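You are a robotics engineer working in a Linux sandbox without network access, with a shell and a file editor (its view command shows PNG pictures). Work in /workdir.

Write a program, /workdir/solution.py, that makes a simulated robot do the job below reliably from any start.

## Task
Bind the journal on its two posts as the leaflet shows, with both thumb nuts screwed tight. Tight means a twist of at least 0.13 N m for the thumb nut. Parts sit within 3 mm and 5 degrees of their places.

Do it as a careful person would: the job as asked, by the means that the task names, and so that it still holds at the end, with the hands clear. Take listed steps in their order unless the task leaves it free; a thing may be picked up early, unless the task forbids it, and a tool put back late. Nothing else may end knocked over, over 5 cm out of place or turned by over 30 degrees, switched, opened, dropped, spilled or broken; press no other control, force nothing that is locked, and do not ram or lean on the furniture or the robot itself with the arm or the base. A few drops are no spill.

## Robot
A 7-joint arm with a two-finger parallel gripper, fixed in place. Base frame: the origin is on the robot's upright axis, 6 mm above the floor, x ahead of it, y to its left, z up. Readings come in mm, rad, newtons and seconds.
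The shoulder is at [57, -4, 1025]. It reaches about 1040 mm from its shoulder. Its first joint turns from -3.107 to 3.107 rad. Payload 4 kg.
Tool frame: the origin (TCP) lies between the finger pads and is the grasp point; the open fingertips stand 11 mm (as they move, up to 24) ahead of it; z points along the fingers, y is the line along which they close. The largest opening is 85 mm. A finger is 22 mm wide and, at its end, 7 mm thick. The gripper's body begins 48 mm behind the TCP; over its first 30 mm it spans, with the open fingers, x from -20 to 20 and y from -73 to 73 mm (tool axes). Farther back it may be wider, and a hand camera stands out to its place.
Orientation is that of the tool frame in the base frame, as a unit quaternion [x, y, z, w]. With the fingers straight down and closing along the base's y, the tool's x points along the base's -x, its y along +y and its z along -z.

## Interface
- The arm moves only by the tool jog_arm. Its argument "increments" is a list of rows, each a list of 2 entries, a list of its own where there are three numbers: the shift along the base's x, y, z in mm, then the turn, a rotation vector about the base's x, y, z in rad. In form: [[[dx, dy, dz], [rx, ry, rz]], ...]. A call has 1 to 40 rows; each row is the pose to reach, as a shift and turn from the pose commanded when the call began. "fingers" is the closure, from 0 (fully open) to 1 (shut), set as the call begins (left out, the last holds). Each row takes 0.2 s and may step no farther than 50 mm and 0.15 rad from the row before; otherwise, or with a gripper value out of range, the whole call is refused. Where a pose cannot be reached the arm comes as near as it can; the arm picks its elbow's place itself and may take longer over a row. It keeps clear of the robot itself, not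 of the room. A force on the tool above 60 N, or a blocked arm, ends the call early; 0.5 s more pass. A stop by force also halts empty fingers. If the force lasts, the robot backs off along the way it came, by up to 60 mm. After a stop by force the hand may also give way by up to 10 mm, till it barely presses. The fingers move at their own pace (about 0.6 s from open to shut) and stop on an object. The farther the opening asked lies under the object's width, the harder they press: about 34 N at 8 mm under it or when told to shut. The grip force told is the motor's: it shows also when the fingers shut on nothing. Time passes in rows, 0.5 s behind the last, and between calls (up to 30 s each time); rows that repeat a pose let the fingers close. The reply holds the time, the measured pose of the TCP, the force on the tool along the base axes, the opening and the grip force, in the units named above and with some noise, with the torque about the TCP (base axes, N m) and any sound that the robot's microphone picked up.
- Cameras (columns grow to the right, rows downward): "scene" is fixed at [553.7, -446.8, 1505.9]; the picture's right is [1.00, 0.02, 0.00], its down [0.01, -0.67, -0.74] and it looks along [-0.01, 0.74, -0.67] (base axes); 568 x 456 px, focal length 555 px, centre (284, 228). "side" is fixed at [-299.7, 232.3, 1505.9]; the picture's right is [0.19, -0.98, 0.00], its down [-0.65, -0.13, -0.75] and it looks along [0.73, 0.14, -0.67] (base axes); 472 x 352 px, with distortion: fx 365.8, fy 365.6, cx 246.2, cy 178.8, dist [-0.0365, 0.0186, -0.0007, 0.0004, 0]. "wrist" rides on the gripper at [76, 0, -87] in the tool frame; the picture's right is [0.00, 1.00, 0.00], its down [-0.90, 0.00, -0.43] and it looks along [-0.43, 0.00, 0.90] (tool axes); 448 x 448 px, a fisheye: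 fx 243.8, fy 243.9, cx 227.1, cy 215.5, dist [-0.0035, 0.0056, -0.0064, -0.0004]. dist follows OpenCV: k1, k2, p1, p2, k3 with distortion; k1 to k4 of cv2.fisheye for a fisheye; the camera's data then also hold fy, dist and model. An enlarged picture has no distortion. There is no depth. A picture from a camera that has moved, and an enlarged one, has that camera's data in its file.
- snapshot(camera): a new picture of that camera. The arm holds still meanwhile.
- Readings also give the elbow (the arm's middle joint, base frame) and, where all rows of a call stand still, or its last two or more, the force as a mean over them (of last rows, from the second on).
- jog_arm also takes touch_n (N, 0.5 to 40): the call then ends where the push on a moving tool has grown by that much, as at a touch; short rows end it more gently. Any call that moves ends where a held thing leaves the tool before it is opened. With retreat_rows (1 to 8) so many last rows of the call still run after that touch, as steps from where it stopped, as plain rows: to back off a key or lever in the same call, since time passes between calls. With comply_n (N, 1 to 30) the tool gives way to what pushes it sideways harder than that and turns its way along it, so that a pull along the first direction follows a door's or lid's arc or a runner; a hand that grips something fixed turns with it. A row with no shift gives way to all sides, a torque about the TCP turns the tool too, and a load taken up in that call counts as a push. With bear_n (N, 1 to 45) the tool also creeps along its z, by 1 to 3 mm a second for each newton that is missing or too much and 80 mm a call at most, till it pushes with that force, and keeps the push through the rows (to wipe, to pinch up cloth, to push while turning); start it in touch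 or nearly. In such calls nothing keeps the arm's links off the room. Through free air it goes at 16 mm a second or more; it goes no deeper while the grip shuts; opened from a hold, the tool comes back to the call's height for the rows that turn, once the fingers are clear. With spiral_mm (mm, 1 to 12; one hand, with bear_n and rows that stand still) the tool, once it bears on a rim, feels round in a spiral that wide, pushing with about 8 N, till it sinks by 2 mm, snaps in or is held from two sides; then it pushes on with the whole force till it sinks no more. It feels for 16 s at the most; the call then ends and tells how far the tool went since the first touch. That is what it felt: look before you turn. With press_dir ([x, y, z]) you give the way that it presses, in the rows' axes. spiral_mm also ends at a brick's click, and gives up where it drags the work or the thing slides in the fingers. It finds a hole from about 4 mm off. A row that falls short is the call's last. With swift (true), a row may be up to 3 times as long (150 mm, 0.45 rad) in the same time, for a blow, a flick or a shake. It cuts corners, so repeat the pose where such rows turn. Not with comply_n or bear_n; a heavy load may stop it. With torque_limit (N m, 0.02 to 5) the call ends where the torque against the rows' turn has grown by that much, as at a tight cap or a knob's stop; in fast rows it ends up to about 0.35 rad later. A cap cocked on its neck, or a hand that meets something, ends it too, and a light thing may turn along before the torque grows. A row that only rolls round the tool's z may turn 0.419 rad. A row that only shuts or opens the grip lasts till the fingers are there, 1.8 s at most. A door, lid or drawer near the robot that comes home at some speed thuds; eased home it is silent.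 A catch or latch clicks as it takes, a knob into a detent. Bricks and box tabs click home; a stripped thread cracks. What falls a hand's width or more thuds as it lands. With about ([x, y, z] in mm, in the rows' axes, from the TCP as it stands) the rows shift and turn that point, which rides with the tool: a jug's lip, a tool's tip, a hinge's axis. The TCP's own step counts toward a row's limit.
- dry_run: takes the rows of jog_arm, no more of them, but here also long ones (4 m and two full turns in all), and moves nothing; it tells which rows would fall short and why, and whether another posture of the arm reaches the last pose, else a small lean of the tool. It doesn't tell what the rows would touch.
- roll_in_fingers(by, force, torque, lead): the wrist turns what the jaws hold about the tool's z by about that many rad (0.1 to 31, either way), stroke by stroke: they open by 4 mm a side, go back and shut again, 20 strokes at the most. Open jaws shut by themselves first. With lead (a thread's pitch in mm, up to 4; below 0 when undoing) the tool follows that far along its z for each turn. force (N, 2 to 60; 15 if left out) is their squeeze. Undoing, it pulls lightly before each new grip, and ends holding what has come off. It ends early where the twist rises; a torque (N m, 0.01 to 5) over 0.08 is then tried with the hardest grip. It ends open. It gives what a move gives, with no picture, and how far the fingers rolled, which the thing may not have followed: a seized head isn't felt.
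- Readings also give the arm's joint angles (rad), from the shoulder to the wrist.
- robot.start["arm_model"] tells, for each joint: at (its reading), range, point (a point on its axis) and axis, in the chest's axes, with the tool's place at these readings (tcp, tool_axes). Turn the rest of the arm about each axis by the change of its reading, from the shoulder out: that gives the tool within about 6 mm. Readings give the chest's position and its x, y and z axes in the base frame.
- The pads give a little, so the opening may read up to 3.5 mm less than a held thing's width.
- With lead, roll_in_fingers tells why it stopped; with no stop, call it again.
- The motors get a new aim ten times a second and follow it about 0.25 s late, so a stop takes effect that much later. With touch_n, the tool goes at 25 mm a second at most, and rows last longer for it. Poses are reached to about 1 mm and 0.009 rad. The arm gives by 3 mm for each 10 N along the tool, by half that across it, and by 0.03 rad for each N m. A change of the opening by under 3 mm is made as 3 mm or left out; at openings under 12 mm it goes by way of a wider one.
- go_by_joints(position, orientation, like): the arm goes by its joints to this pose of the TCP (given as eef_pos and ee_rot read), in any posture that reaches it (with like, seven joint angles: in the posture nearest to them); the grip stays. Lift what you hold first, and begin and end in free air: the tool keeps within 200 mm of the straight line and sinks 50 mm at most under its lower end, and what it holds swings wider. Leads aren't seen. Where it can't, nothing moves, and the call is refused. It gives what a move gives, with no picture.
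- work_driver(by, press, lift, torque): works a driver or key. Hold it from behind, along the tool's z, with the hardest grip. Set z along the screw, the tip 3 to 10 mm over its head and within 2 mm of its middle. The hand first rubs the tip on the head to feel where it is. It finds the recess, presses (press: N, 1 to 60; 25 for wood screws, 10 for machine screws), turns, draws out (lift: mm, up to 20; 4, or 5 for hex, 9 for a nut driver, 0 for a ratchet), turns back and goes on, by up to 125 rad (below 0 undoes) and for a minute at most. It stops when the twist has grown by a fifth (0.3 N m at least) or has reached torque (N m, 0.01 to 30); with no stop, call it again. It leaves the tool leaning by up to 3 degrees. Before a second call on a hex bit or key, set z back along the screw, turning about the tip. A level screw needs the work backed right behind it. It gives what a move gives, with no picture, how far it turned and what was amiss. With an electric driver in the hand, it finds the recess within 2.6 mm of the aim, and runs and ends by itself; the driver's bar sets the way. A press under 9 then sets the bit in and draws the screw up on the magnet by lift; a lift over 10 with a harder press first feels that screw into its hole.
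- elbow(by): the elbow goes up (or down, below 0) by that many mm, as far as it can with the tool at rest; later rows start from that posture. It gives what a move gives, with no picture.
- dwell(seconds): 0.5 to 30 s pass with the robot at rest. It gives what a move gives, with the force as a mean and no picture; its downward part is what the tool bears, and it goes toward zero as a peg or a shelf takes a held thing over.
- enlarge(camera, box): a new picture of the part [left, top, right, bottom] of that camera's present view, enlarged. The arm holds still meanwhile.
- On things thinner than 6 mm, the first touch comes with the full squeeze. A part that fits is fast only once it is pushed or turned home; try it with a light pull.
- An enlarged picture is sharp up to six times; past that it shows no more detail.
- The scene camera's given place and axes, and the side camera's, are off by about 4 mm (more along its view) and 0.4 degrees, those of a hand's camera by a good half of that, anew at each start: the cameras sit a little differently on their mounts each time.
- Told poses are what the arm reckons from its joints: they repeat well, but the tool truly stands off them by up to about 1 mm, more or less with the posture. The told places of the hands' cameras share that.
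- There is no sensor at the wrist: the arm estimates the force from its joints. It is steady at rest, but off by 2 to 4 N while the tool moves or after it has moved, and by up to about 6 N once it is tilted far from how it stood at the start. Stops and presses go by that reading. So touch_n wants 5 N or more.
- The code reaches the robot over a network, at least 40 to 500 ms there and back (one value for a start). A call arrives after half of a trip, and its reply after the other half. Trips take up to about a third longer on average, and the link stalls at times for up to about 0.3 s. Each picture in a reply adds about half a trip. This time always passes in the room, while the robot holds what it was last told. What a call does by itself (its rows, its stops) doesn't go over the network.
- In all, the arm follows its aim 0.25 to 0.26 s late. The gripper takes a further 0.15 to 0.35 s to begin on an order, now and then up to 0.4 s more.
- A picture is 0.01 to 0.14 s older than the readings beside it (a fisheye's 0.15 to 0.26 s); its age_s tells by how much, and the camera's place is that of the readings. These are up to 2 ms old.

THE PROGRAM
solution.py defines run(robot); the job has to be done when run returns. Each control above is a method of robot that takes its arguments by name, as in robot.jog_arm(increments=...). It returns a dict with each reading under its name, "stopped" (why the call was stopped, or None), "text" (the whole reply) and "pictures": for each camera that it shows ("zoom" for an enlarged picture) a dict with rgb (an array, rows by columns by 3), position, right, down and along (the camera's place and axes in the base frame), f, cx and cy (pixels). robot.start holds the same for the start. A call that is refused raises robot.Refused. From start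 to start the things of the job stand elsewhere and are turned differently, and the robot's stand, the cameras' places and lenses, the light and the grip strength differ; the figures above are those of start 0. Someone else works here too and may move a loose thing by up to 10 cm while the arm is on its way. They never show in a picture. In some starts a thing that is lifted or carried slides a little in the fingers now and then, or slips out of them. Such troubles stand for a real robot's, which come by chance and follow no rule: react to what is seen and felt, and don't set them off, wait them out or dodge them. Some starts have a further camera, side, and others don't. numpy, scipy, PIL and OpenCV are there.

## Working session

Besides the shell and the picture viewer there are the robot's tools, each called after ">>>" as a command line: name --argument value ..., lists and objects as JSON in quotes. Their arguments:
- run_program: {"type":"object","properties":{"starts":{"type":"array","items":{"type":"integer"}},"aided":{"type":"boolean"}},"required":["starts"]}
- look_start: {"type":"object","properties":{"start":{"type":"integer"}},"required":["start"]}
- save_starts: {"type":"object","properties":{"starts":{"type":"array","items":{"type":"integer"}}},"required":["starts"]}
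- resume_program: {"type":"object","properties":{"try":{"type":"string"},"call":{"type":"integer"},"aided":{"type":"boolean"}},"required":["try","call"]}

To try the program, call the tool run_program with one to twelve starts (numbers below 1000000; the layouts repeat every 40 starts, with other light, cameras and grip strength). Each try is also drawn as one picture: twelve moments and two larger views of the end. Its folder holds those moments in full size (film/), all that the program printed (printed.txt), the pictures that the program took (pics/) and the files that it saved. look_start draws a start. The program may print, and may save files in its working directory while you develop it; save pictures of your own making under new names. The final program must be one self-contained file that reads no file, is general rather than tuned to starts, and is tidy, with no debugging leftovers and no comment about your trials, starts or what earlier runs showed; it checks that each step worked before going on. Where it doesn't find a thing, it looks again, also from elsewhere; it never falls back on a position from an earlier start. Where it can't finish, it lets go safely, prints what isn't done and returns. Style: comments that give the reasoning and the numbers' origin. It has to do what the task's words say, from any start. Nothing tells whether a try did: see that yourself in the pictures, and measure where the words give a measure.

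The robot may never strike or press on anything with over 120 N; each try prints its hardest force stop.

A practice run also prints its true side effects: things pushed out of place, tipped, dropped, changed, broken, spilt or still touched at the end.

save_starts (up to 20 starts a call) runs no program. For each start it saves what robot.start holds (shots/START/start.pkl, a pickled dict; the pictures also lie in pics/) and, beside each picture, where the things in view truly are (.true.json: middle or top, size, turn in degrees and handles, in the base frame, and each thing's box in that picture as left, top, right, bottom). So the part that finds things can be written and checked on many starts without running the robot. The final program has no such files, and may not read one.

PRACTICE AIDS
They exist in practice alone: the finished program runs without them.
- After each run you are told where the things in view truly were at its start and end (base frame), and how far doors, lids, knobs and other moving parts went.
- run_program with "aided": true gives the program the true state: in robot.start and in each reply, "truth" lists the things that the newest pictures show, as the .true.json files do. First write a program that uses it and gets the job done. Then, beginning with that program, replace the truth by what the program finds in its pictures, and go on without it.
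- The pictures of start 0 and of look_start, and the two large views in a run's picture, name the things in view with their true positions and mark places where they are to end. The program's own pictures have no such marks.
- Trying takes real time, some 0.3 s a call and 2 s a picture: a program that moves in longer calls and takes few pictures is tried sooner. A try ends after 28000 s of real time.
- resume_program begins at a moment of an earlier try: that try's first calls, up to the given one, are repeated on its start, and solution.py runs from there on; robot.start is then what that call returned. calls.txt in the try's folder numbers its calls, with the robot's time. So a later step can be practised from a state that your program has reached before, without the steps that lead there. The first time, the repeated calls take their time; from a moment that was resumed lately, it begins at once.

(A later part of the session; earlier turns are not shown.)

```bash
cd /workdir && cat src/d_find.py src/e_arm.py
```

```text
# ------------------------------------------------------------------------------ finding the things

ON_A_FLOOR = (3, 3, 0.1, 0.005, 0.005, 0.2)  # the slack of what can only slide and turn
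LEANING = (3, 3, 0.5, 0.2, 0.2, 0.2)


def panel_model(_eye):
    return outline_edges(PANEL, PANEL_Z, 3, darker=1)


def jig_model(eye):
    return np.r_[panel_model(eye), with_shaded_wall(outline_edges(JIG, JIG_HEIGHT, 4), eye)]


BOARD_EDGES = outline_edges(BOARD, 0, 2)


def board_model(eye):
    return with_shaded_wall(BOARD_EDGES, eye)


def wall_outlines(radius, heights, eye):
    """The two lines where an upright cylinder's wall turns out of sight."""
    spread = np.arccos(min(1.0, radius / max(np.hypot(*eye[:2]), 1e-6)))
    sides = [unit(turn(Z * angle) @ (eye * [1, 1, 0])) * radius for angle in (-spread, spread)]
    return np.array([[*(side + Z * z), *Z, 0] for side in sides for z in heights]).reshape(-1, 7)


def tip_model(eye):
    """A post's flat tip, the far side of its chamfer and the outlines of the thread below."""
    shoulder = circle_edges(-1.4 * Z, POST_RADIUS, 20)
    length = int(9 * np.linalg.norm(unit(eye)[:2]))
    return np.r_[circle_edges(np.zeros(3), TIP_RADIUS, 24), shoulder[wall_in_sight(shoulder, eye) < 0],
                 wall_outlines(POST_RADIUS, np.linspace(-2, -9, length), eye)]


SHEET_EDGES = np.concatenate([outline_edges(SHEET, 0, 4)]
                             + [circle_edges([*hole, 0], -HOLE_RADIUS, 14) for hole in HOLES])
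SEAM_EDGES = np.array([edge for edge in outline_edges(PRINT, 0, 5) if edge[0] == PRINT[0, 0]])


def sheet_model(eye):
    return np.r_[with_shaded_wall(SHEET_EDGES, eye), SEAM_EDGES]


@lru_cache(None)
def page_model(page):
    top = outline_edges(page.ornament, page.height - BEVEL, 3)
    return lambda eye: np.r_[sheet_model(eye), with_shaded_wall(top, eye)]


@lru_cache(None)
def ring_model(ring):
    top = Z * RING_HEIGHT / 2
    rim, foot = circle_edges(top, ring.radius, 40), circle_edges(-top, ring.radius, 40)
    bore = circle_edges(top, -ring.bore, 14)

    def model(eye):
        flip = np.array([1, 1, 1] if eye[2] > 0 else [1, -1, -1])  # a ring's two faces are alike
        eye = eye * flip
        facing = wall_in_sight(rim, eye) > 0.1  # else the foot can't be told from the rim
        face = np.r_[rim, bore] if unit(eye - top)[2] > 0.12 else rim[facing]
        heights = np.linspace(-4, 4, int(7 * np.linalg.norm(unit(eye)[:2])))
        return np.r_[face, foot[facing], wall_outlines(ring.radius, heights, eye)] * [*flip, *flip, 1]
    return model


def model_of(kind):
    return page_model(kind) if isinstance(kind, Page) else ring_model(kind)


def find_jig(view, centre):
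    """A score and the board's rough pose: a light frame round an orange panel on dark green, on grey."""
    cell, origin = 4.0, np.array([-68.0, -88.0])
    template = np.full((45, 35, 3), 110, np.float32)
    for outline, colour in ((JIG, (215, 170, 140)), (SHEET, (45, 60, 45)), (PANEL, (210, 135, 75))):
        cv2.fillPoly(template, [np.round((outline - origin) / cell * 16).astype(np.int32)], colour, shift=4)
    steps = np.arange(-480, 481, cell)
    image, valid = view.from_above(pose_of(centre), steps, steps)
    image[~valid] = 110
    best = 0.0, None
    for yaw in np.arange(0, 360, 6) * DEG:
        frame = pose_of(centre, turn(Z * yaw))
        pixels = (np.dstack(np.meshgrid(steps, steps)) @ frame[:2, :2].T - steps[0]) / cell
        scores = cv2.matchTemplate(sample(image, pixels), template, cv2.TM_CCOEFF_NORMED)
        _, score, _, corner = cv2.minMaxLoc(scores)
        if score > best[0]:
            best = score, frame @ pose_of([*(steps[list(corner)] - origin), 0])
    return best


def calibrate(views, board):
    """The camera's true mount and the board's pose, from pictures of the panel taken from all sides.
    Returns both, and the misfit that is left in mm."""
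    corners = at_height(PANEL, PANEL_Z)
    seen = []
    for view in views:
        pose = slide_model(view, panel_model, board, 12, blur=1.0)[1]
        pose = fit_edges(view, panel_model, pose, (3, 1.5, 0.8), (9, 9, 9, 0.005, 0.005, 0.03))
        if edge_support(view, panel_model, pose) > 0.7:
            seen.append((view, view.project(apply(pose, corners))))
    if len(seen) < len(views) - 1:
        return np.eye(4), board, np.inf

    def poses(numbers):
        return nudged(np.eye(4), numbers[:6]), nudged(level(board), [*numbers[6:9], 0, 0, numbers[9]])

    def misfit(numbers):
        correction, frame = poses(numbers)
        errors = []
        for view, pixels in seen:
            view.pose = view.told @ correction
            errors.append((view.project(apply(frame, corners)) - pixels) * view.pixel_size(frame[:3, 3]))
        # The mount is said to be off by some 3 mm and 0.004 rad; a corner is found to 0.15 mm.
        return np.r_[np.ravel(errors), 0.15 * numbers[:3] / 3, 0.15 * numbers[3:6] / 0.004]

    best = least_squares(misfit, np.zeros(10), x_scale="jac", loss="soft_l1", f_scale=0.3)
    return *poses(best.x), float(np.sqrt(np.mean(best.fun ** 2)))


def top_view(views, frame, xs, ys):
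    """One picture from above out of several, the sharpest on top, and where it is valid."""
    image, covered = np.zeros((len(ys), len(xs), 3), np.float32), np.zeros((len(ys), len(xs)), bool)
    for view in sorted(views, key=lambda view: view.f):
        part, valid = view.from_above(frame, xs, ys)
        image[valid | ~covered] = part[valid | ~covered]
        covered |= valid
    return image, covered


def peaks(score, least, count, spacing):
    """The (value, row, column) of the highest values, at least spacing cells apart."""
    score = np.float32(score)
    for _ in range(count):
        row, column = np.unravel_index(score.argmax(), score.shape)
        if score[row, column] < least:
            return
        yield score[row, column], row, column
        cv2.circle(score, (int(column), int(row)), int(spacing), 0, -1)


def likeness(colours, colour):
    """1 for the same colour. Brightness may differ by half and the ratios of colours by a third."""
    ratios = np.log((np.asarray(colours) + 10) / (np.asarray(colour) + 10))
    brightness = ratios.mean(-1, keepdims=True)
    return np.exp(-(brightness[..., 0] / 0.7) ** 2 - (((ratios - brightness) / 0.3) ** 2).sum(-1))


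def ornament_scores(image, cell, page):
    """How much each place in a picture from above looks like the ornament amid the page's print."""
    steps = np.arange(-int(36 / cell), int(36 / cell) + 1) * cell
    distance = np.hypot(*np.meshgrid(steps, steps))
    middle, around = np.float32(distance < 14), np.float32((distance > 24) & (distance < 34))
    printed, ornament = (likeness(image, colour) for colour in page.colours)
    return (cv2.filter2D(printed, -1, around / around.sum())
            * np.sqrt(cv2.filter2D(np.clip(ornament - printed, 0, 1), -1, middle / middle.sum()).clip(0)))


def fit_page(view, page, guess, reaches=(4, 2.5, 1.5, 1)):
    """The support and the pose of a page that lies about as guessed."""
    pose = fit_edges(view, page_model(page), guess, reaches, (9, 9, 9, 0.1, 0.1, 0.1))
    return edge_support(view, page_model(page), pose, 0.5), pose


def search_page(view, page, ornament, reach, tilts=(15,)):
    """The same from the rough place of its ornament alone. On the board's edge it tilts by some 15 degrees."""
    leans = np.concatenate([np.zeros((1, 3))] + [at_height(polygon(tilt * DEG, 6), 0) for tilt in tilts])
    trials = []
    for lean, yaw in itertools.product(leans, np.arange(0, 360, 8) * DEG):
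        rotation = turn(lean) @ turn(Z * yaw)
        pose = pose_of(ornament - rotation @ [ORNAMENT_X, 0, page.height], rotation)
        trials.append(slide_model(view, page_model(page), pose, reach, blur=2.0))
    trials.sort(key=lambda trial: -trial[0])
    return max((fit_page(view, page, pose, (6, 4, 2.5, 1.5, 1)) for _, pose in trials[:8]), key=lambda fit: fit[0])


def page_kind(view, pose):
    """Which page lies at this pose, by its colours and its ornament's outline."""
    def match(page):
        middle = page.ornament.mean(0)
        spots = (at_height(polygon(32, 24, middle), 0), at_height(polygon(10, 12, middle), page.height))
        colours = [np.median(view.colours(view.project(apply(pose, points)), 2), 0) for points in spots]
        outline = edge_support(view, lambda _: outline_edges(page.ornament, page.height - BEVEL, 3), pose, 0.7)
        return (likeness(colours[0], page.colours[0]) * np.sqrt(likeness(colours[1], page.colours[1]))
                * (outline + 0.3))
    return max(PAGES, key=match)


def blob_scores(image, cell):
    """How much a ring-sized patch differs from what lies left and right of it. The board's long
    edges, the mat and the table's grain all run along x, so they drop out."""
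    image = np.log(cv2.GaussianBlur(image, (0, 0), 1.0 / cell) + 15)
    offsets = np.round(np.r_[-45:-12:4, 13:46:4] / cell).astype(int)
    columns = np.arange(image.shape[1])
    background = np.median([image[:, np.clip(columns + offset, 0, columns[-1])] for offset in offsets], axis=0)
    differs = np.clip(np.linalg.norm(image - background, axis=2) / 0.35, 0, 1)
    return cv2.GaussianBlur(differs, (0, 0), 4 / cell) - cv2.GaussianBlur(differs, (0, 0), 12 / cell)


def bore_scores(image, cell):
    """How much darker a spot is than all that lies 6 mm from it, as a flat ring's bore is."""
    light = np.log(cv2.GaussianBlur(image.mean(2), (0, 0), 1.0 / cell) + 15)
    around = [np.roll(light, offset, (0, 1)) for offset in np.round(polygon(6 / cell, 8)).astype(int)]
    return np.min(around, axis=0) - light


def seen_past_board(model, pose, board):
    """The model without what the board hides of a thing on the table."""
    to_board = inverse(board) @ pose

    def visible(eye):
        rows = model(eye)
        points, eye = apply(to_board, rows[:, :3]), apply(to_board, eye)
        return rows[(points[:, 2] > -1) | ~inside(BOARD, sight_crossings(points, eye), 1.0)]
    return visible


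def ring_evidence(view, model, pose):
    """The length of edge in mm that the model explains, less some for what it wrongly foretells."""
    rows, pixels, normals = edge_pixels(view, model, pose)
    if len(rows) < 12:
        return 0.0
    red, green, _ = np.median(view.colours(0.7 * pixels + 0.3 * pixels.mean(0)), 0)
    if red < 0.85 * green:  # neither wood nor brass, but a square of the cutting mat's grid
        return 0.0
    size = view.pixel_size(pose[:3, 3])
    lengths = np.linalg.norm(view.project(apply(pose, rows[:, :3] + 1.4 * rows[:, 3:6])) - pixels, axis=1) * size
    distance, contrast = seek_edges(view, pixels, normals, rows[:, 6], max(2.0, 1.5 / size))
    aligned = (unit(sample(view.edge_field(0.35 / size), pixels)) * doubled(normals)).sum(1).clip(0)
    hits = np.exp(-(distance / max(0.8, 0.45 / size)) ** 2) * np.clip(contrast / 0.08, 0, 1) * aligned
    return float(((hits - 0.3) * lengths).sum())


def search_ring(view, point, board, floors, reach):
    """The best account of a ring in the direction of a point, on one of the floors (heights in the
    board frame): bead or nut; flat, on its side, or leaning against something. None if there is none."""
    def resting(ring, floor, pose):
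        upright = min(1.0, abs(pose[2, 2]))
        height = floor + ring.radius * np.sqrt(1 - upright ** 2) + RING_HEIGHT / 2 * upright
        return pose_of(view.onto_plane(view.project(pose[:3, 3]), board[:3, 3] + Z * height), pose[:3, :3])

    def possible(floor, pose):
        local = apply(inverse(board), pose[:3, 3])
        if floor == TABLE_Z:
            return not inside(BOARD, local, 2.5)
        return floor != 0 or (inside(BOARD, local, 2.5) and not inside(JIG, local, 2.5))

    def best_of(attitudes):
        trials = []
        for ring, floor, (tilt, yaw) in itertools.product((BEAD, NUT), floors, attitudes):
            pose = resting(ring, floor, pose_of(point, board[:3, :3] @ turn(Z * yaw) @ turn(Y * tilt)))
            agreement, pose = slide_model(view, ring_model(ring), pose, reach, blur=0.7)
            if possible(floor, pose):
                trials.append((agreement, ring, floor, pose, 0 < tilt < 90 * DEG))
        things = []
        for _, ring, floor, pose, leaning in sorted(trials, key=lambda trial: -trial[0])[:6]:
            model = seen_past_board(ring_model(ring), pose, board)
            for reaches in ((2, 1.4), (1, 0.7)):
                pose = resting(ring, floor, fit_edges(view, model, pose, reaches, LEANING if leaning else ON_A_FLOOR))
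            if possible(floor, pose):  # a leaning ring has more freedom to fit, which is held against it
                things.append(Thing(ring, pose, ring_evidence(view, model, pose) - 5 * leaning))
        return things

    found = best_of([(0, 0)])
    if not any(thing.evidence > 38 for thing in found):  # three quarters of a flat ring's edges
        found += best_of([(90 * DEG, yaw * DEG) for yaw in range(0, 180, 15)])
        found += best_of([(tilt * DEG, yaw * DEG) for tilt in (20, 45, 65) for yaw in range(0, 360, 30)])
    return max(found, key=lambda thing: thing.evidence, default=None)


# ----------------------------------------------------------------------------------------- the arm

class Arm:
    """Moves, grip and pictures, in absolute poses."""

    def __init__(self, robot):
        self.robot = robot
        self.correction = np.eye(4)  # from the camera's told pose to its true one
        self.fisheye = robot.start["pictures"]["wrist"]
        model = robot.start["arm_model"]
        points = np.array(model["point"])
        self.shoulder = np.array([*points[0, :2], points[1, 2]]) + robot.start["chest position"]
        self.upper_arm = np.linalg.norm(points[3] - points[1])
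        self.forearm = np.linalg.norm(points[5] - points[3])
        self.hand = np.linalg.norm(model["tcp"] - points[5])
        self.read(robot.start)
        self.aim = self.pose.copy()

    def read(self, reply):
        self.pose = pose_of(reply["eef_pos"], Rotation.from_quat(reply["ee_rot"]).as_matrix())
        self.joints = np.array(reply["joint angles"])
        self.opening = float(reply["opening"])
        self.force = np.array(reply.get("mean force", reply["contact_force"]))
        self.stopped = reply.get("stopped")
        return reply

    def outwards(self, point):
        return unit((point - self.shoulder) * [1, 1, 0])

    def posture(self, pose):
        """Joint angles for a tool pose with the elbow straight up; None if that is out of reach or
        near a joint's end or a singularity."""
        wrist = pose[:3, 3] - self.hand * pose[:3, 2] - self.shoulder
        span, a, b = np.linalg.norm(wrist), self.upper_arm, self.forearm
        bend = np.arccos(np.clip((span ** 2 - a * a - b * b) / (2 * a * b), -1, 1))
        swivel = np.arctan2(wrist[1], wrist[0])
        lift = np.arccos(wrist[2] / span) - np.arctan2(b * np.sin(bend), a + b * np.cos(bend))
        rest = (turn(Z * swivel) @ turn(Y * (lift + bend))).T @ pose[:3, :3]
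        twist, nod = -np.arctan2(rest[1, 2], rest[0, 2]), np.arccos(np.clip(rest[2, 2], -1, 1))
        if not (0.3 < bend < 2.45 and 0.3 < nod < 1.95 and abs(twist) < 1.5):
            return None
        return np.array([swivel, lift, 0, bend, twist, nod, wrap(np.pi - np.arctan2(rest[2, 1], -rest[2, 0]))])

    def strain(self, pose, since=None):
        """A cost for choosing between poses: roll to get there, and nearness to the joints' ends."""
        joints, before = self.posture(pose), None if since is None else self.posture(since)
        if joints is None:
            return np.inf
        return (1.5 * abs(joints[6] - (self.joints if before is None else before)[6]) + 150 * max(0, abs(joints[6]) - 2.85)
                + 25 * max(0, 0.55 - joints[3]) + 40 * max(0, joints[3] - 2.3) + 3 * abs(joints[4]))

    def way_to(self, goal):
        """The tool's pose on the straight way to the goal, as a function of the share done. The tool
        rolls in the direction that keeps the last joint, which can't go all round, off its ends."""
        start = self.aim
        (yaw, lean), (end_yaw, end_lean) = yaw_and_lean(start[:3, :3]), yaw_and_lean(goal[:3, :3])
        roll = wrap(end_yaw - yaw)
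        joints = self.posture(goal)
        if joints is not None:
            # With the fingers down, the last joint's angle is the yaw less the first joint's.
            ends_at = self.joints[6] + roll - (joints[0] - self.joints[0])
            roll += 2 * np.pi * round((joints[6] - ends_at) / (2 * np.pi))
        return lambda share: pose_of(start[:3, 3] + share * (goal[:3, 3] - start[:3, 3]),
                                     fingers_down(yaw + share * roll, lean + share * (end_lean - lean)))

    def jog(self, poses, **options):
        """One call through these poses. Rows count from the pose last commanded, which the arm
        rounds to 0.8 mm and 0.009 rad; so that aim is kept, and only held to within half such a
        step of the readings."""
        rows = [[(pose[:3, 3] - self.aim[:3, 3]).tolist(),
                 turn_vector(pose[:3, :3] @ self.aim[:3, :3].T).tolist()] for pose in poses]
        reply = self.read(self.robot.jog_arm(increments=rows, **options))
        off = poses[-1][:3, 3] - self.pose[:3, 3]
        off_turn = turn_vector(poses[-1][:3, :3] @ self.pose[:3, :3].T)
        short = np.linalg.norm(off) > 5 or np.linalg.norm(off_turn) > 0.03
        if reply["stopped"] or short:
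            self.aim = self.pose.copy()
            return False
        self.aim = pose_of(self.pose[:3, 3] + np.clip(off, -0.55, 0.55),
                           turn(np.clip(off_turn, -0.007, 0.007)) @ self.pose[:3, :3])
        return True

    def follow(self, poses, pace, **options):
        """Go along densely given poses at pace mm (or 0.12 rad) a row. False if the arm stopped."""
        poses = [self.aim, *poses]
        lengths = [max(np.linalg.norm(b[:3, 3] - a[:3, 3]) / pace,
                       np.linalg.norm(turn_vector(b[:3, :3] @ a[:3, :3].T)) / 0.12, 1e-6)
                   for a, b in zip(poses, poses[1:])]
        done = np.r_[0, np.cumsum(lengths)]
        rows = []
        for mark in np.linspace(0, done[-1], int(np.ceil(done[-1])) + 1)[1:]:
            i = min(np.searchsorted(done, mark) - 1, len(lengths) - 1)
            a, b, share = poses[i], poses[i + 1], (mark - done[i]) / lengths[i]
            rows.append(pose_of(a[:3, 3] + share * (b[:3, 3] - a[:3, 3]),
                                turn(share * turn_vector(b[:3, :3] @ a[:3, :3].T)) @ a[:3, :3]))
        rows.append(rows[-1])  # lets the arm settle before a picture
        # 24 rows turn by less than half a turn, where a rotation vector would flip.
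        return all(self.jog(rows[i:i + 24], **options) for i in range(0, len(rows), 24))

    def move(self, goal, pace=30, **options):
        return self.follow([goal], pace, **options)

    def roll(self, by, torque):
        """Screw on what is between the fingers. Returns whether the twist rose to the torque."""
        self.read(self.robot.roll_in_fingers(by=by, lead=PITCH if by > 0 else -PITCH, torque=torque))
        self.aim = self.pose.copy()
        return "torque asked" in (self.stopped or "")

    def set_opening(self, opening):
        closure = float(np.clip(1 - opening / STROKE, 0, 1))
        self.jog([self.aim] * 3, fingers=closure)

    def raise_elbow(self):
        """Jogging lets the elbow drift sideways, which uses up the wrist's range. For free air only."""
        joints = self.posture(self.aim)
        if joints is None or abs(self.joints[2]) < 0.3 or abs(joints[6] - self.joints[6]) > 1:
            return
        try:
            self.read(self.robot.go_by_joints(position=self.aim[:3, 3].tolist(), like=joints.tolist(),
                                              orientation=Rotation.from_matrix(self.aim[:3, :3]).as_quat().tolist()))
        except self.robot.Refused:
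            pass

    def picture(self, points):
        """An enlargement that takes in these points, as far as they are in the camera's field."""
        local = apply(inverse(self.pose @ CAMERA_MOUNT @ self.correction), points)
        off_axis = np.arctan2(np.hypot(local[:, 0], local[:, 1]), local[:, 2])
        lens = self.fisheye
        pixels = unit(local[:, :2]) * lens["f"] * off_axis[:, None] + [lens["cx"], lens["cy"]]
        size = np.array(lens["rgb"].shape[1::-1])
        low, high = np.clip(pixels.min(0), 0, size), np.clip(pixels.max(0), 0, size)
        half = np.maximum((high - low) / 2, size / 14)  # past six times it gets no sharper
        middle = np.clip((low + high) / 2, half, size - half)
        box = [int(round(value)) for value in (*(middle - half), *(middle + half))]
        reply = self.robot.enlarge(camera="wrist", box=box)
        return View(reply["pictures"]["zoom"], self.correction, self.opening)

    def picture_round(self, point, radius):
        return self.picture(point + at_height(polygon(radius, 12), 0))
```

```bash
cd /workdir && cat src/f_plan.py; sed -n 1,330p src/g_job.py
```

```text
# ---------------------------------------------------------------------------------------- planning

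@lru_cache(None)
def hand_points(opening):
    """Points on the faces of the hand that can meet something below it, denser on the fingers."""
    points = []
    for index, (low, high) in enumerate(hand_boxes(opening)):
        spacing = 2.5 if index < 4 else 5 if high[2] > -90 else 10
        xs, ys, zs = (np.linspace(a, b, int(np.ceil((b - a) / spacing)) + 1) for a, b in zip(low, high))
        points += [grid_points(xs, ys, zs[-1:]), grid_points(xs[[0, -1]], ys, zs[::-2])]
    return np.concatenate(points)


@lru_cache(None)
def body_points(kind):
    """Points on a part's underside or rims."""
    if isinstance(kind, Page):
        return grid_points(np.linspace(*SHEET[:2, 0], 20), np.linspace(*SHEET[1:3, 1], 27), [-SHEET_THICKNESS])
    return np.concatenate([at_height(polygon(kind.radius, 24), side * RING_HEIGHT / 2) for side in (-1, 1)])


class Terrain:
    """The heights of all that the hand could hit, on a 1 mm grid in the board frame. A pose that is
    clear of it can also be reached from straight above."""
    ORIGIN, SIZE = np.array([-620, -380]), np.array([1240, 860])

    def __init__(self, board, tips, things, margin, post_margins):
        self.to_board = inverse(board)
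        self.heights = np.full(self.SIZE[::-1], TABLE_Z, np.float32)
        self.add(at_height(BOARD, 0), margin / 2)
        self.add(at_height(SHEET, SHEET_THICKNESS), 0)  # the back cover, and the jig's rails round it
        for a, b in zip(range(4), (1, 2, 3, 0)):
            self.add(at_height(np.array([JIG[a], JIG[b], SHEET[b], SHEET[a]]), JIG_HEIGHT), margin)
        self.add(LEAFLET, margin)
        for tip, post_margin in zip(apply(self.to_board, tips), post_margins):
            self.add(at_height(polygon(POST_RADIUS, 8, tip[:2]), POST_HEIGHT), post_margin)
        for thing in things:
            self.add_thing(thing, margin)

    def add(self, corners, margin):
        """Raise the ground to a flat top with these corners, grown by the margin."""
        hull = cv2.convexHull(np.float32(corners[:, :2]))[:, 0]
        low = np.clip(hull.min(0) - margin - self.ORIGIN, 0, self.SIZE).astype(int)
        high = np.clip(hull.max(0) + margin - self.ORIGIN + 2, 0, self.SIZE).astype(int)
        grid = np.dstack(np.meshgrid(np.arange(low[0], high[0]), np.arange(low[1], high[1]))) + self.ORIGIN
        plane = np.linalg.lstsq(at_height(corners[:, :2], 1), corners[:, 2], rcond=None)[0]
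        top = np.where(inside(hull, grid, margin), grid @ plane[:2] + plane[2], -np.inf)
        window = self.heights[low[1]:high[1], low[0]:high[0]]
        np.maximum(window, top, out=window, casting="unsafe")

    def add_thing(self, thing, margin, ornament=True):
        pose = self.to_board @ thing.pose
        if isinstance(thing.kind, Ring):
            rims = apply(pose, body_points(thing.kind))
            self.add(at_height(rims[:, :2], rims[:, 2].max()), margin)
            return
        self.add(apply(pose, at_height(SHEET, 0)), margin)
        if ornament:
            self.add(apply(pose, at_height(thing.kind.ornament, thing.kind.height)), margin + 2)

    def under(self, local):
        cells = np.clip(np.rint(local[:, :2] - self.ORIGIN), 0, self.SIZE - 1).astype(int)
        return self.heights[cells[:, 1], cells[:, 0]]

    def clearance(self, pose, points):
        """How far the points, given in the pose's frame, are above the ground at the least."""
        local = apply(self.to_board @ pose, points)
        return float((local[:, 2] - self.under(local)).min())

    def hand_clearance(self, tool, width):
        """The same for the hand, all the way from open to shut on a thing of this width."""
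        return min(self.clearance(tool, hand_points(round(opening))) for opening in (width - 1, width + PLAY))


PLAY = 12.0      # the fingers open by this much more than a thing's width
GAP = 1.5        # the fingertips stay this far over a floor: poses are true to about 1 mm
LOOK = 65.0      # the close look is taken from this far above the grasp
LEEWAY = 3.0     # mm and degrees by which a load may sit otherwise than planned
HOVER = 4.0      # a part's underside waits this far over the post tips


def grips(thing):
    """The ways in which the pads can take a thing: closing direction, width, and the middle and the
    direction of the 10 mm line along which they touch it."""
    axis = thing.pose[:3, 2] * (1 if thing.pose[2, 2] >= 0 else -1)
    if isinstance(thing.kind, Page):
        middle = apply(thing.pose, [ORNAMENT_X, 0, thing.kind.height / 2])
        for angle in thing.kind.grips:
            closing = turn(Z * angle * DEG) @ X
            yield thing.pose[:3, :3] @ closing, np.ptp(thing.kind.ornament @ closing[:2]), middle, axis
        return
    # Level across its diameter, starting along the board's edge where a tilted ring leans on it.
    across = unit(np.cross(Z, axis)) if axis[2] < 0.995 else unit(np.cross(axis, thing.pose[:3, 1]))
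    for angle in _ANY_WAY:
        closing = turn(axis * angle * DEG) @ across
        if abs(closing[2]) < 0.2:
            yield closing, 2 * thing.kind.radius, thing.pose[:3, 3], axis
    if axis[2] < 0.2:
        yield axis, RING_HEIGHT, thing.pose[:3, 3], Z  # by its faces, only to fetch it into the open


def grasp_options(thing):
    """Tool axes round each grip, with the line of touch at some place across the pad. Yields a cost
    for how far that is from square and central, and the rest as for grips."""
    for closing, width, middle, line in grips(thing):
        down = unit(closing * closing[2] - Z)
        square = float(swing(down, -line) @ closing)
        leans = [lean for lean in np.arange(-42, 43, 7) * DEG if abs(lean - square) > 3 * DEG]
        for lean in leans + [square] * (abs(square) < 45 * DEG):
            along = turn(closing * lean) @ down
            cost = 12 * min(abs(lean - square), 0.7) + 6 * abs(lean)
            for way, offset in itertools.product((closing, -closing), (0, 3, -3, 5.5, -5.5, 8, -8, 10, -10)):
                axes = np.array([np.cross(way, along), way, along]).T
                yield cost + 0.4 * abs(offset), axes, offset, width, middle, line


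def pad_overlap(tool, width, middle, line):
    """How many mm of the line of touch lie well within the pad."""
    x, _, z = apply(inverse(tool), middle + np.outer(np.linspace(-4.5, 4.5, 10), line)).T
    return float(np.clip(np.minimum(PAD_HALF_WIDTH - np.abs(x), fingertip_z(width) - z) / 3, 0, 1).sum())


def facing_hand(kind, held):
    """A pose in the tool frame, turned over for a ring whose z points away from the hand."""
    return nudged(held, [0, 0, 0, np.pi, 0, 0]) if isinstance(kind, Ring) and held[2, 2] > 0 else held


def release_attitude(kind, held, width):
    """How to set a thing down on a flat floor so that it ends flat: a cost and the tool's axes.

    A ring falls flat from a tilt of under 60 degrees (its diameter against its height), so the tool
    needn't lean all the way, which the camera wouldn't allow. A ring held by its faces stays on its side.
    """
    if isinstance(kind, Page):
        return 0.0, held[:3, :3].T
    if abs(held[1, 2]) > 0.7:
        return 60.0, fingers_down()
    options = [(np.inf, fingers_down())]
    for lean in np.arange(-60, 61, 5) * DEG:
        axes = fingers_down(0, Y * lean)
        tilt = np.arccos(min(1.0, abs((axes @ held[:3, 2])[2])))
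        drop = (apply(held, body_points(kind)) @ axes[2]).min() - (hand_points(round(width)) @ axes[2]).min() + GAP
        if tilt < 51 * DEG and drop < 7:
            options.append((12 * tilt ** 2 + max(drop, 0) + 4 * abs(lean), axes))
    return min(options, key=lambda option: option[0])


# ----------------------------------------------------------------------------------------- the job

STEPS = [step for page in PAGES for step in
         [(page, None)] + [(NUT if page is PAGES[-1] else BEAD, post) for post in (0, 1)]]
TOUCH = 8.0           # N; the force estimate wanders by up to 4 N while the tool moves
HINT, SURE = 12, 26   # evidence for a ring: marks and corners reach 20, a flat ring has 38 or more


@dataclass(eq=False)
class Load:
    """What the fingers hold."""
    kind: object
    width: float
    held: np.ndarray      # its pose in the tool frame

    @property
    def points(self):
        return apply(self.held, body_points(self.kind))

    @property
    def underside(self):
        return SHEET_THICKNESS if isinstance(self.kind, Page) else RING_HEIGHT / 2

    @property
    def holes(self):
        """Their lower mouths, in its own frame."""
        return at_height(HOLES if isinstance(self.kind, Page) else np.zeros((1, 2)), -self.underside)


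@dataclass(eq=False)
class Grasp:
    tool: np.ndarray
    load: Load
    direct: bool          # whether the thing can go on the posts like this, without being set down


class Job:
    def __init__(self, robot):
        self.arm = Arm(robot)
        self.board = None   # pose
        self.tips = None    # where the posts' tips were last seen; the journal has 2 mm of play in the jig
        self.loose = []     # things known to lie about
        self.bound = []     # things on the posts
        self.load = None
        self.fumbles = []   # tool poses of grasps that have failed in this step

    # ------------------------------------------------------------------------------------ moving

    def terrain(self, margin):
        return Terrain(self.board, self.tips, self.loose + self.bound, margin, (margin + 4,) * 2)

    def go(self, goal, pace=20, **options):
        """A straight move that has to arrive."""
        if not self.arm.move(goal, pace, **options):
            raise Setback(f"a move ended early ({self.arm.stopped or 'out of reach'})")

    def rise(self, by):
        self.go(shifted(self.arm.aim, Z * by))

    def travel(self, goal):
        """Go anywhere, no higher than needed, so that a part that slips doesn't fall far."""
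        arm = self.arm
        way = arm.way_to(goal)
        poses = [way(share) for share in np.linspace(0, 1, 100)]
        lifts = np.zeros(len(poses))
        if self.board is not None:
            terrain = self.terrain(8)
            np.maximum(terrain.heights, 15, out=terrain.heights)  # a loose thing may have been moved
            points = hand_points(round(arm.opening))
            points = np.r_[points, self.load.points] if self.load else points
            lifts = np.array([10 - terrain.clearance(pose, points) for pose in poses]).clip(0)
            # The arm cuts corners, so it rises 20 mm early and on a slope.
            swept = np.array([apply(pose, [[0, 0, 0], [90, 0, 0]]) for pose in poses])
            gone = np.r_[0, np.linalg.norm(np.diff(swept, axis=0), axis=2).max(1).cumsum()]
            lifts = (lifts - 0.7 * (np.abs(gone - gone[:, None]) - 20).clip(0)).max(1)
        path = [shifted(pose, Z * lift) for pose, lift in zip(poses, lifts)]
        if lifts[0] > 6:
            self.go(path[0], 30)
        if not arm.follow(path + [goal] * int(lifts[-1] <= 6), 35):
            raise Setback(f"a move ended early ({arm.stopped or 'out of reach'})")
        if lifts[-1] > 6:
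            self.go(goal)

    def look_from(self, eye, target, out):
        """Bring the camera to the eye, with its axis on the target and the picture's top towards out,
        or as near to that as the joints allow."""
        for pull, roll in itertools.product(range(0, 400, 20), (0, 0.6, -0.6)):
            place = eye - self.arm.outwards(eye) * pull
            along = unit(target - place)
            down = turn(along * roll) @ unit(along * (along @ out) - out)
            tool = pose_of(place, np.array([np.cross(down, along), down, along]).T) @ inverse(CAMERA_MOUNT)
            if self.arm.strain(tool) < 15:
                self.travel(tool)
                self.arm.raise_elbow()
                return
        raise Setback("the camera can't be brought there")

    # ----------------------------------------------------------------------------------- finding

    def pages(self):
        return [thing for thing in self.loose + self.bound if isinstance(thing.kind, Page)]

    def find_board(self):
        """Find the jig from above, and calibrate the wrist camera on it."""
        arm = self.arm
        # The room's camera looks at the work; a table is about 750 mm high.
        scene = arm.robot.start["pictures"]["scene"]
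        work = scene["position"] + scene["along"] * (755 - scene["position"][2]) / scene["along"][2]
        arm.set_opening(STROKE)
        for swivel in (0, 0.45, -0.45, 0.9, -0.9):
            out = turn(Z * swivel) @ arm.outwards(work)
            centre = np.array([*(arm.shoulder + out * 500)[:2], work[2]])
            self.board = None
            try:
                self.look_from(centre + Z * 470, centre - out * 150, out)
                score, board = find_jig(arm.picture_round(centre, 420), centre)
                if score > 0.5 and self.calibrate_on(board):
                    return
            except Setback as setback:
                print(f"Looking for the jig: {setback}.")
        raise GiveUp("the jig wasn't found")

    def calibrate_on(self, board):
        arm = self.arm
        views = [arm.picture_round(board[:3, 3], 120)]
        board = slide_model(views[0], jig_model, board, 12, blur=1.5)[1]
        self.set_board(fit_edges(views[0], jig_model, board, (6, 4, 2, 1), (9, 9, 20, 1e-4, 1e-4, 0.2)))
        if edge_support(views[0], jig_model, self.board) < 0.45:
            return False
        # Rolls show the camera's place across the tool, leans its place along it.
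        out = arm.outwards(self.board[:3, 3])
        for roll, outward, sideways in ((0, 0, 0), (1.5, 0.1, 0.38), (1.5, 0.1, -0.38),
                                        (0, 0.4, 0), (-1.5, 0.1, -0.38), (-1.5, 0.1, 0.38)):
            axes = fingers_down(np.arctan2(out[1], out[0]) + np.pi + roll, np.cross(out, Z) * outward + out * sideways)
            self.travel(pose_of(apply(self.board, [5, 0, 0]) - axes @ [30, 0, 150], axes))
            views.append(arm.picture(apply(self.board, at_height(JIG * 1.12, 0))))
        arm.correction, board, misfit = calibrate(views, self.board)
        self.set_board(board)
        return misfit < 0.8

    def set_board(self, pose):
        self.board, self.tips = pose, apply(pose, at_height(HOLES, POST_HEIGHT))

    def take_stock(self, kind):
        """Map the loose things anew, from over the board's front edge. If the thing wanted is missing,
        or any ring (a stray one might get buried in the stack), look harder from before and behind."""
        self.loose = []
        for y, aim, thorough in ((-135, -125, False), (-290, -90, True), (110, -70, True)):
            if self.lacks(kind, BEAD, NUT):
                self.survey(y, aim, thorough)

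    def survey(self, y, aim, thorough):
        """Add to the map what shows from over either half of the board, looking from y to aim (in the
        board frame). Only a thorough survey looks on top of the pages and in the jig."""
        hints = []
        first = 200 if apply(inverse(self.board), self.arm.pose[:3, 3])[0] > 0 else -200
        out = self.board[:3, 1] * (-1 if aim > y + 100 else 1)  # this keeps the tool near plumb
        for x in (first, -first):
            try:
                self.look_from(apply(self.board, [x, y, 420]), apply(self.board, [x, aim, 0]), out)
            except Setback:
                continue
            tiles = [self.arm.picture(apply(self.board, at_height(rectangle(-150, 150, -120, 120) + middle, 0)))
                     for middle in itertools.product((x - 140, x + 140), (-100, 115))]
            xs, ys = np.arange(x - 285, x + 285, 1.5), np.arange(-215, 230, 1.5)
            self.find_pages(tiles, xs[::2], ys[::2], thorough)
            hints += self.find_rings(tiles, xs, ys, thorough)
        looked_at = []
        for ring in sorted(hints, key=lambda thing: -thing.evidence):
            if self.lacks(BEAD, NUT) and len(looked_at) < 8 and self.is_new(ring, looked_at):
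                looked_at.append(ring)
                if self.look_at_face(ring) and self.is_new(ring):
                    self.loose.append(ring)

    def find_pages(self, tiles, xs, ys, thorough):
        frame = shifted(self.board, Z * 13)  # the height of an ornament on the board
        image, covered = top_view(tiles, frame, xs, ys)
        clues = [(score, page, apply(frame, [xs[column], ys[row], 0])) for page in PAGES
                 for score, row, column in peaks(ornament_scores(image, xs[1] - xs[0], page) * covered,
                                                 0.12 if thorough else 0.25, 2, 14)]
        for _, page, ornament in sorted(clues, key=lambda clue: -clue[0]):
            if any(thing.kind is page or (thing in self.loose and np.linalg.norm(
                    apply(inverse(thing.pose), ornament)[:2]) < 40) for thing in self.pages()):
                continue
            view = self.arm.picture_round(ornament, 125 if thorough else 105)
            # A page that has slipped may lie on the stack or hang on the posts, at any height.
            raised = [view.onto_plane(view.project(ornament), ornament + Z * up) for up in (25, 50, 75) * thorough]
            places = [ornament] + [place for place in raised if inside(JIG, apply(inverse(frame), place), 70)]
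            support, pose = max((search_page(view, page, place, 10, (15, 32) if thorough else (15,))
                                 for place in places), key=lambda fit: fit[0])
            if support > 0.6 and page_kind(view, pose) is page:
                self.loose.append(Thing(page, pose))

    def floors(self, view, point):
        """The heights in the board frame of what a ring that shows at this point could be lying on."""
        tops = [(self.board, BOARD), (shifted(self.board, Z * SHEET_THICKNESS), SHEET)]
        tops += [(pose_of(tip - Z * THREAD), polygon(1, 8)) for tip in self.tips]  # caught where the thread ends
        for page in self.pages():
            tops += [(page.pose, SHEET), (page.pose @ pose_of(Z * page.kind.height), page.kind.ornament)]
        heights = []
        for pose, outline in sorted(tops, key=lambda top: -top[0][2, 3]):
            middle = view.onto_plane(view.project(point), apply(pose, Z * RING_HEIGHT / 2), pose[:3, 2])
            if inside(outline, apply(inverse(pose), middle), 10):
                heights.append(round(middle[2] - RING_HEIGHT / 2 - self.board[2, 3], 1))
            if inside(outline, apply(inverse(pose), middle), -10):
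                return heights
        return heights + [TABLE_Z]

    def find_rings(self, tiles, xs, ys, thorough):
        """Map the rings that clearly lie flat, and return the hints of others."""
        frame = shifted(self.board, Z * 5)
        image, covered = top_view(tiles, frame, xs, ys)
        grid = np.dstack(np.meshgrid(xs, ys))
        free = covered & (grid[..., 1] > TABLE_FRONT + 4) & (grid[..., 1] < LEAFLET[0, 1] - 12)
        if not thorough:
            sheets = [apply(page.pose, at_height(SHEET, 0)) for page in self.pages()]
            for corners in sheets + [apply(self.board, at_height(JIG, JIG_HEIGHT))]:
                outline = apply(inverse(frame), tiles[0].onto_plane(tiles[0].project(corners), frame[:3, 3]))
                free &= ~inside(outline[:, :2], grid, 3)
        zooms, hints = [], []
        cell = xs[1] - xs[0]
        scores = np.maximum(blob_scores(image, cell), bore_scores(image, cell)) * free
        for _, row, column in peaks(scores, 0.25, 60 if thorough else 28, 17 / cell):
            if not self.lacks(BEAD, NUT):
                break
            point = apply(frame, [xs[column], ys[row], 0])
            around = point + at_height(polygon(22, 8), 0)
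            view = next((zoom for zoom in zooms if zoom.shows(around).all()), None)
            if view is None:
                view = self.arm.picture(around)
                zooms.append(view)
            ring = search_ring(view, point, self.board, self.floors(view, point), 7)
            if ring and ring.evidence > HINT and self.is_new(ring):
                clear = ring.evidence > SURE and abs(ring.pose[2, 2]) > 0.95 and not self.fumbled(ring)
                (self.loose if clear else hints).append(ring)
        return hints

    def is_new(self, ring, others=()):
        """Whether a ring is neither on the map, nor one of the others, nor in its place on a post."""
        local = apply(inverse(self.board), ring.pose[:3, 3])
        caught = ring.kind is BEAD and STEPS[len(self.bound)][0] is BEAD and local[2] > POST_HEIGHT - THREAD
        if np.linalg.norm(local[:2] - HOLES, axis=1).min() < 9 and not caught:
            return False
        return all(np.linalg.norm((thing.pose - ring.pose)[:2, 3]) > 13
                   for thing in [*self.loose, *others] if isinstance(thing.kind, Ring))

    def fumbled(self, thing):
        return sum(np.linalg.norm((tool - thing.pose)[:2, 3]) < 20 for tool in self.fumbles)

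    def lacks(self, *kinds):
        """Whether fewer things of one of these kinds are known than the steps to come need."""
        needed, known = [kind for kind, _ in STEPS[len(self.bound):]], [thing.kind for thing in self.loose]
        return any(known.count(kind) < needed.count(kind) for kind in kinds)

    def look_at_face(self, ring):
        """From above, a ring on its side is a mere rectangle, like many a mark. So look closely at its
        faces, first at the one that is turned away from the board, whose edge may hide the other."""
        point, axis = ring.pose[:3, 3], ring.pose[:3, 2]
        sides = [unit((way + 1e-3 * X) * [1, 1, 0]) for way in (axis, -axis) if way[2] > -0.2]
        for side in sorted(sides, key=lambda side: inside(BOARD, apply(inverse(self.board), point + 20 * side))):
            with suppress(Setback):
                self.look_from(point + 110 * side + 230 * Z, point, side)
                if self.look_closely(ring):
                    return True
        return False

    def choose(self, kind, post):
        """The handiest loose thing of a kind that can be gripped. One that lies on a page goes first."""
        def cost(thing):
            place = thing.pose[:3, 3]
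            return (np.linalg.norm((place - self.board[:3, 3])[:2]) + 500 * (abs(thing.pose[2, 2]) < 0.95)
                    + 300 * self.fumbled(thing)
                    - 5000 * any(inside(SHEET, apply(inverse(page.pose), place), 2) for page in self.pages()))

        for fresh in (False, True):
            if fresh:
                self.take_stock(kind)
            for thing in sorted((thing for thing in self.loose if thing.kind is kind), key=cost):
                grasp = self.plan_grasp(thing, post)
                if grasp:
                    return thing, grasp
        raise GiveUp(f"no {kind.name} was found that can be gripped")

    def look_closely(self, thing):
        """Measure a thing anew from just above it. False if it isn't there."""
        if isinstance(thing.kind, Page):
            view = self.arm.picture(apply(thing.pose, at_height(SHEET * 1.25, 0)))
            guess = slide_model(view, page_model(thing.kind), thing.pose, 10, thing.pose[:3, 2], 1.5)[1]
            support, pose = fit_page(view, thing.kind, guess)
            if support < 0.6:
                support, pose = search_page(view, thing.kind, apply(thing.pose, [ORNAMENT_X, 0, 10]), 20)
            if support < 0.55 or page_kind(view, pose) is not thing.kind:
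                return False
            thing.pose = pose
            return True
        point, board = thing.pose[:3, 3], self.board
        for reach in (7, 22):
            view = self.arm.picture_round(point, reach + 19)
            if not inside(BOARD, apply(inverse(board), point), -20):
                board = fit_edges(view, board_model, self.board, (3, 1.5, 0.8), (2, 2, 0.01, 1e-5, 1e-5, 1e-5))
            found = search_ring(view, point, board, self.floors(view, point), reach)
            if found and found.evidence > SURE:
                thing.kind, thing.pose, thing.evidence, thing.board = found.kind, found.pose, found.evidence, board
                return True
        return False

    # ---------------------------------------------------------------------------------- planning

    def seat(self, kind, post):
        """Where the next thing of this kind belongs."""
        pages = sum(isinstance(thing.kind, Page) for thing in self.bound)
        layers = SHEET_THICKNESS + pages * (SHEET_THICKNESS + RING_HEIGHT)  # up to the top of the rings
        if isinstance(kind, Ring):
            return pose_of(self.tips[post] + Z * (layers - RING_HEIGHT / 2 - POST_HEIGHT), self.board[:3, :3])
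        across = unit(self.tips[1] - self.tips[0])
        spine = pose_of(self.tips.mean(0), np.array([np.cross(across, Z), across, Z]).T)
        return spine @ pose_of([-HOLES[0, 0], 0, layers + SHEET_THICKNESS - POST_HEIGHT])

    def posts_terrain(self, post, leeway=0):
        """A ring's own post passes between the fingers."""
        margins = [1.5 if index == post else 6 - leeway for index in (0, 1)]
        return Terrain(self.board, self.tips, self.bound, 2 - leeway / 2, margins)

    def shortfall(self, load, tool, terrain, leeway):
        """How far above this tool pose the hand has to let go to stay clear; infinite if that won't do.
        Plans keep a reserve, which the leeway gives up once the load is in the fingers."""
        skew, off_axis = angle_between(load.held[:3, 2], -Z) / DEG, np.hypot(*load.held[:2, 3])
        if skew > 16 + 5 * leeway or (load.kind is NUT and max(skew - 3, off_axis - 1) > leeway):
            return np.inf  # a nut is turned by rolling the tool, so it has to be held coaxially
        short = max(0.0, 1 - terrain.hand_clearance(tool, load.width))
```

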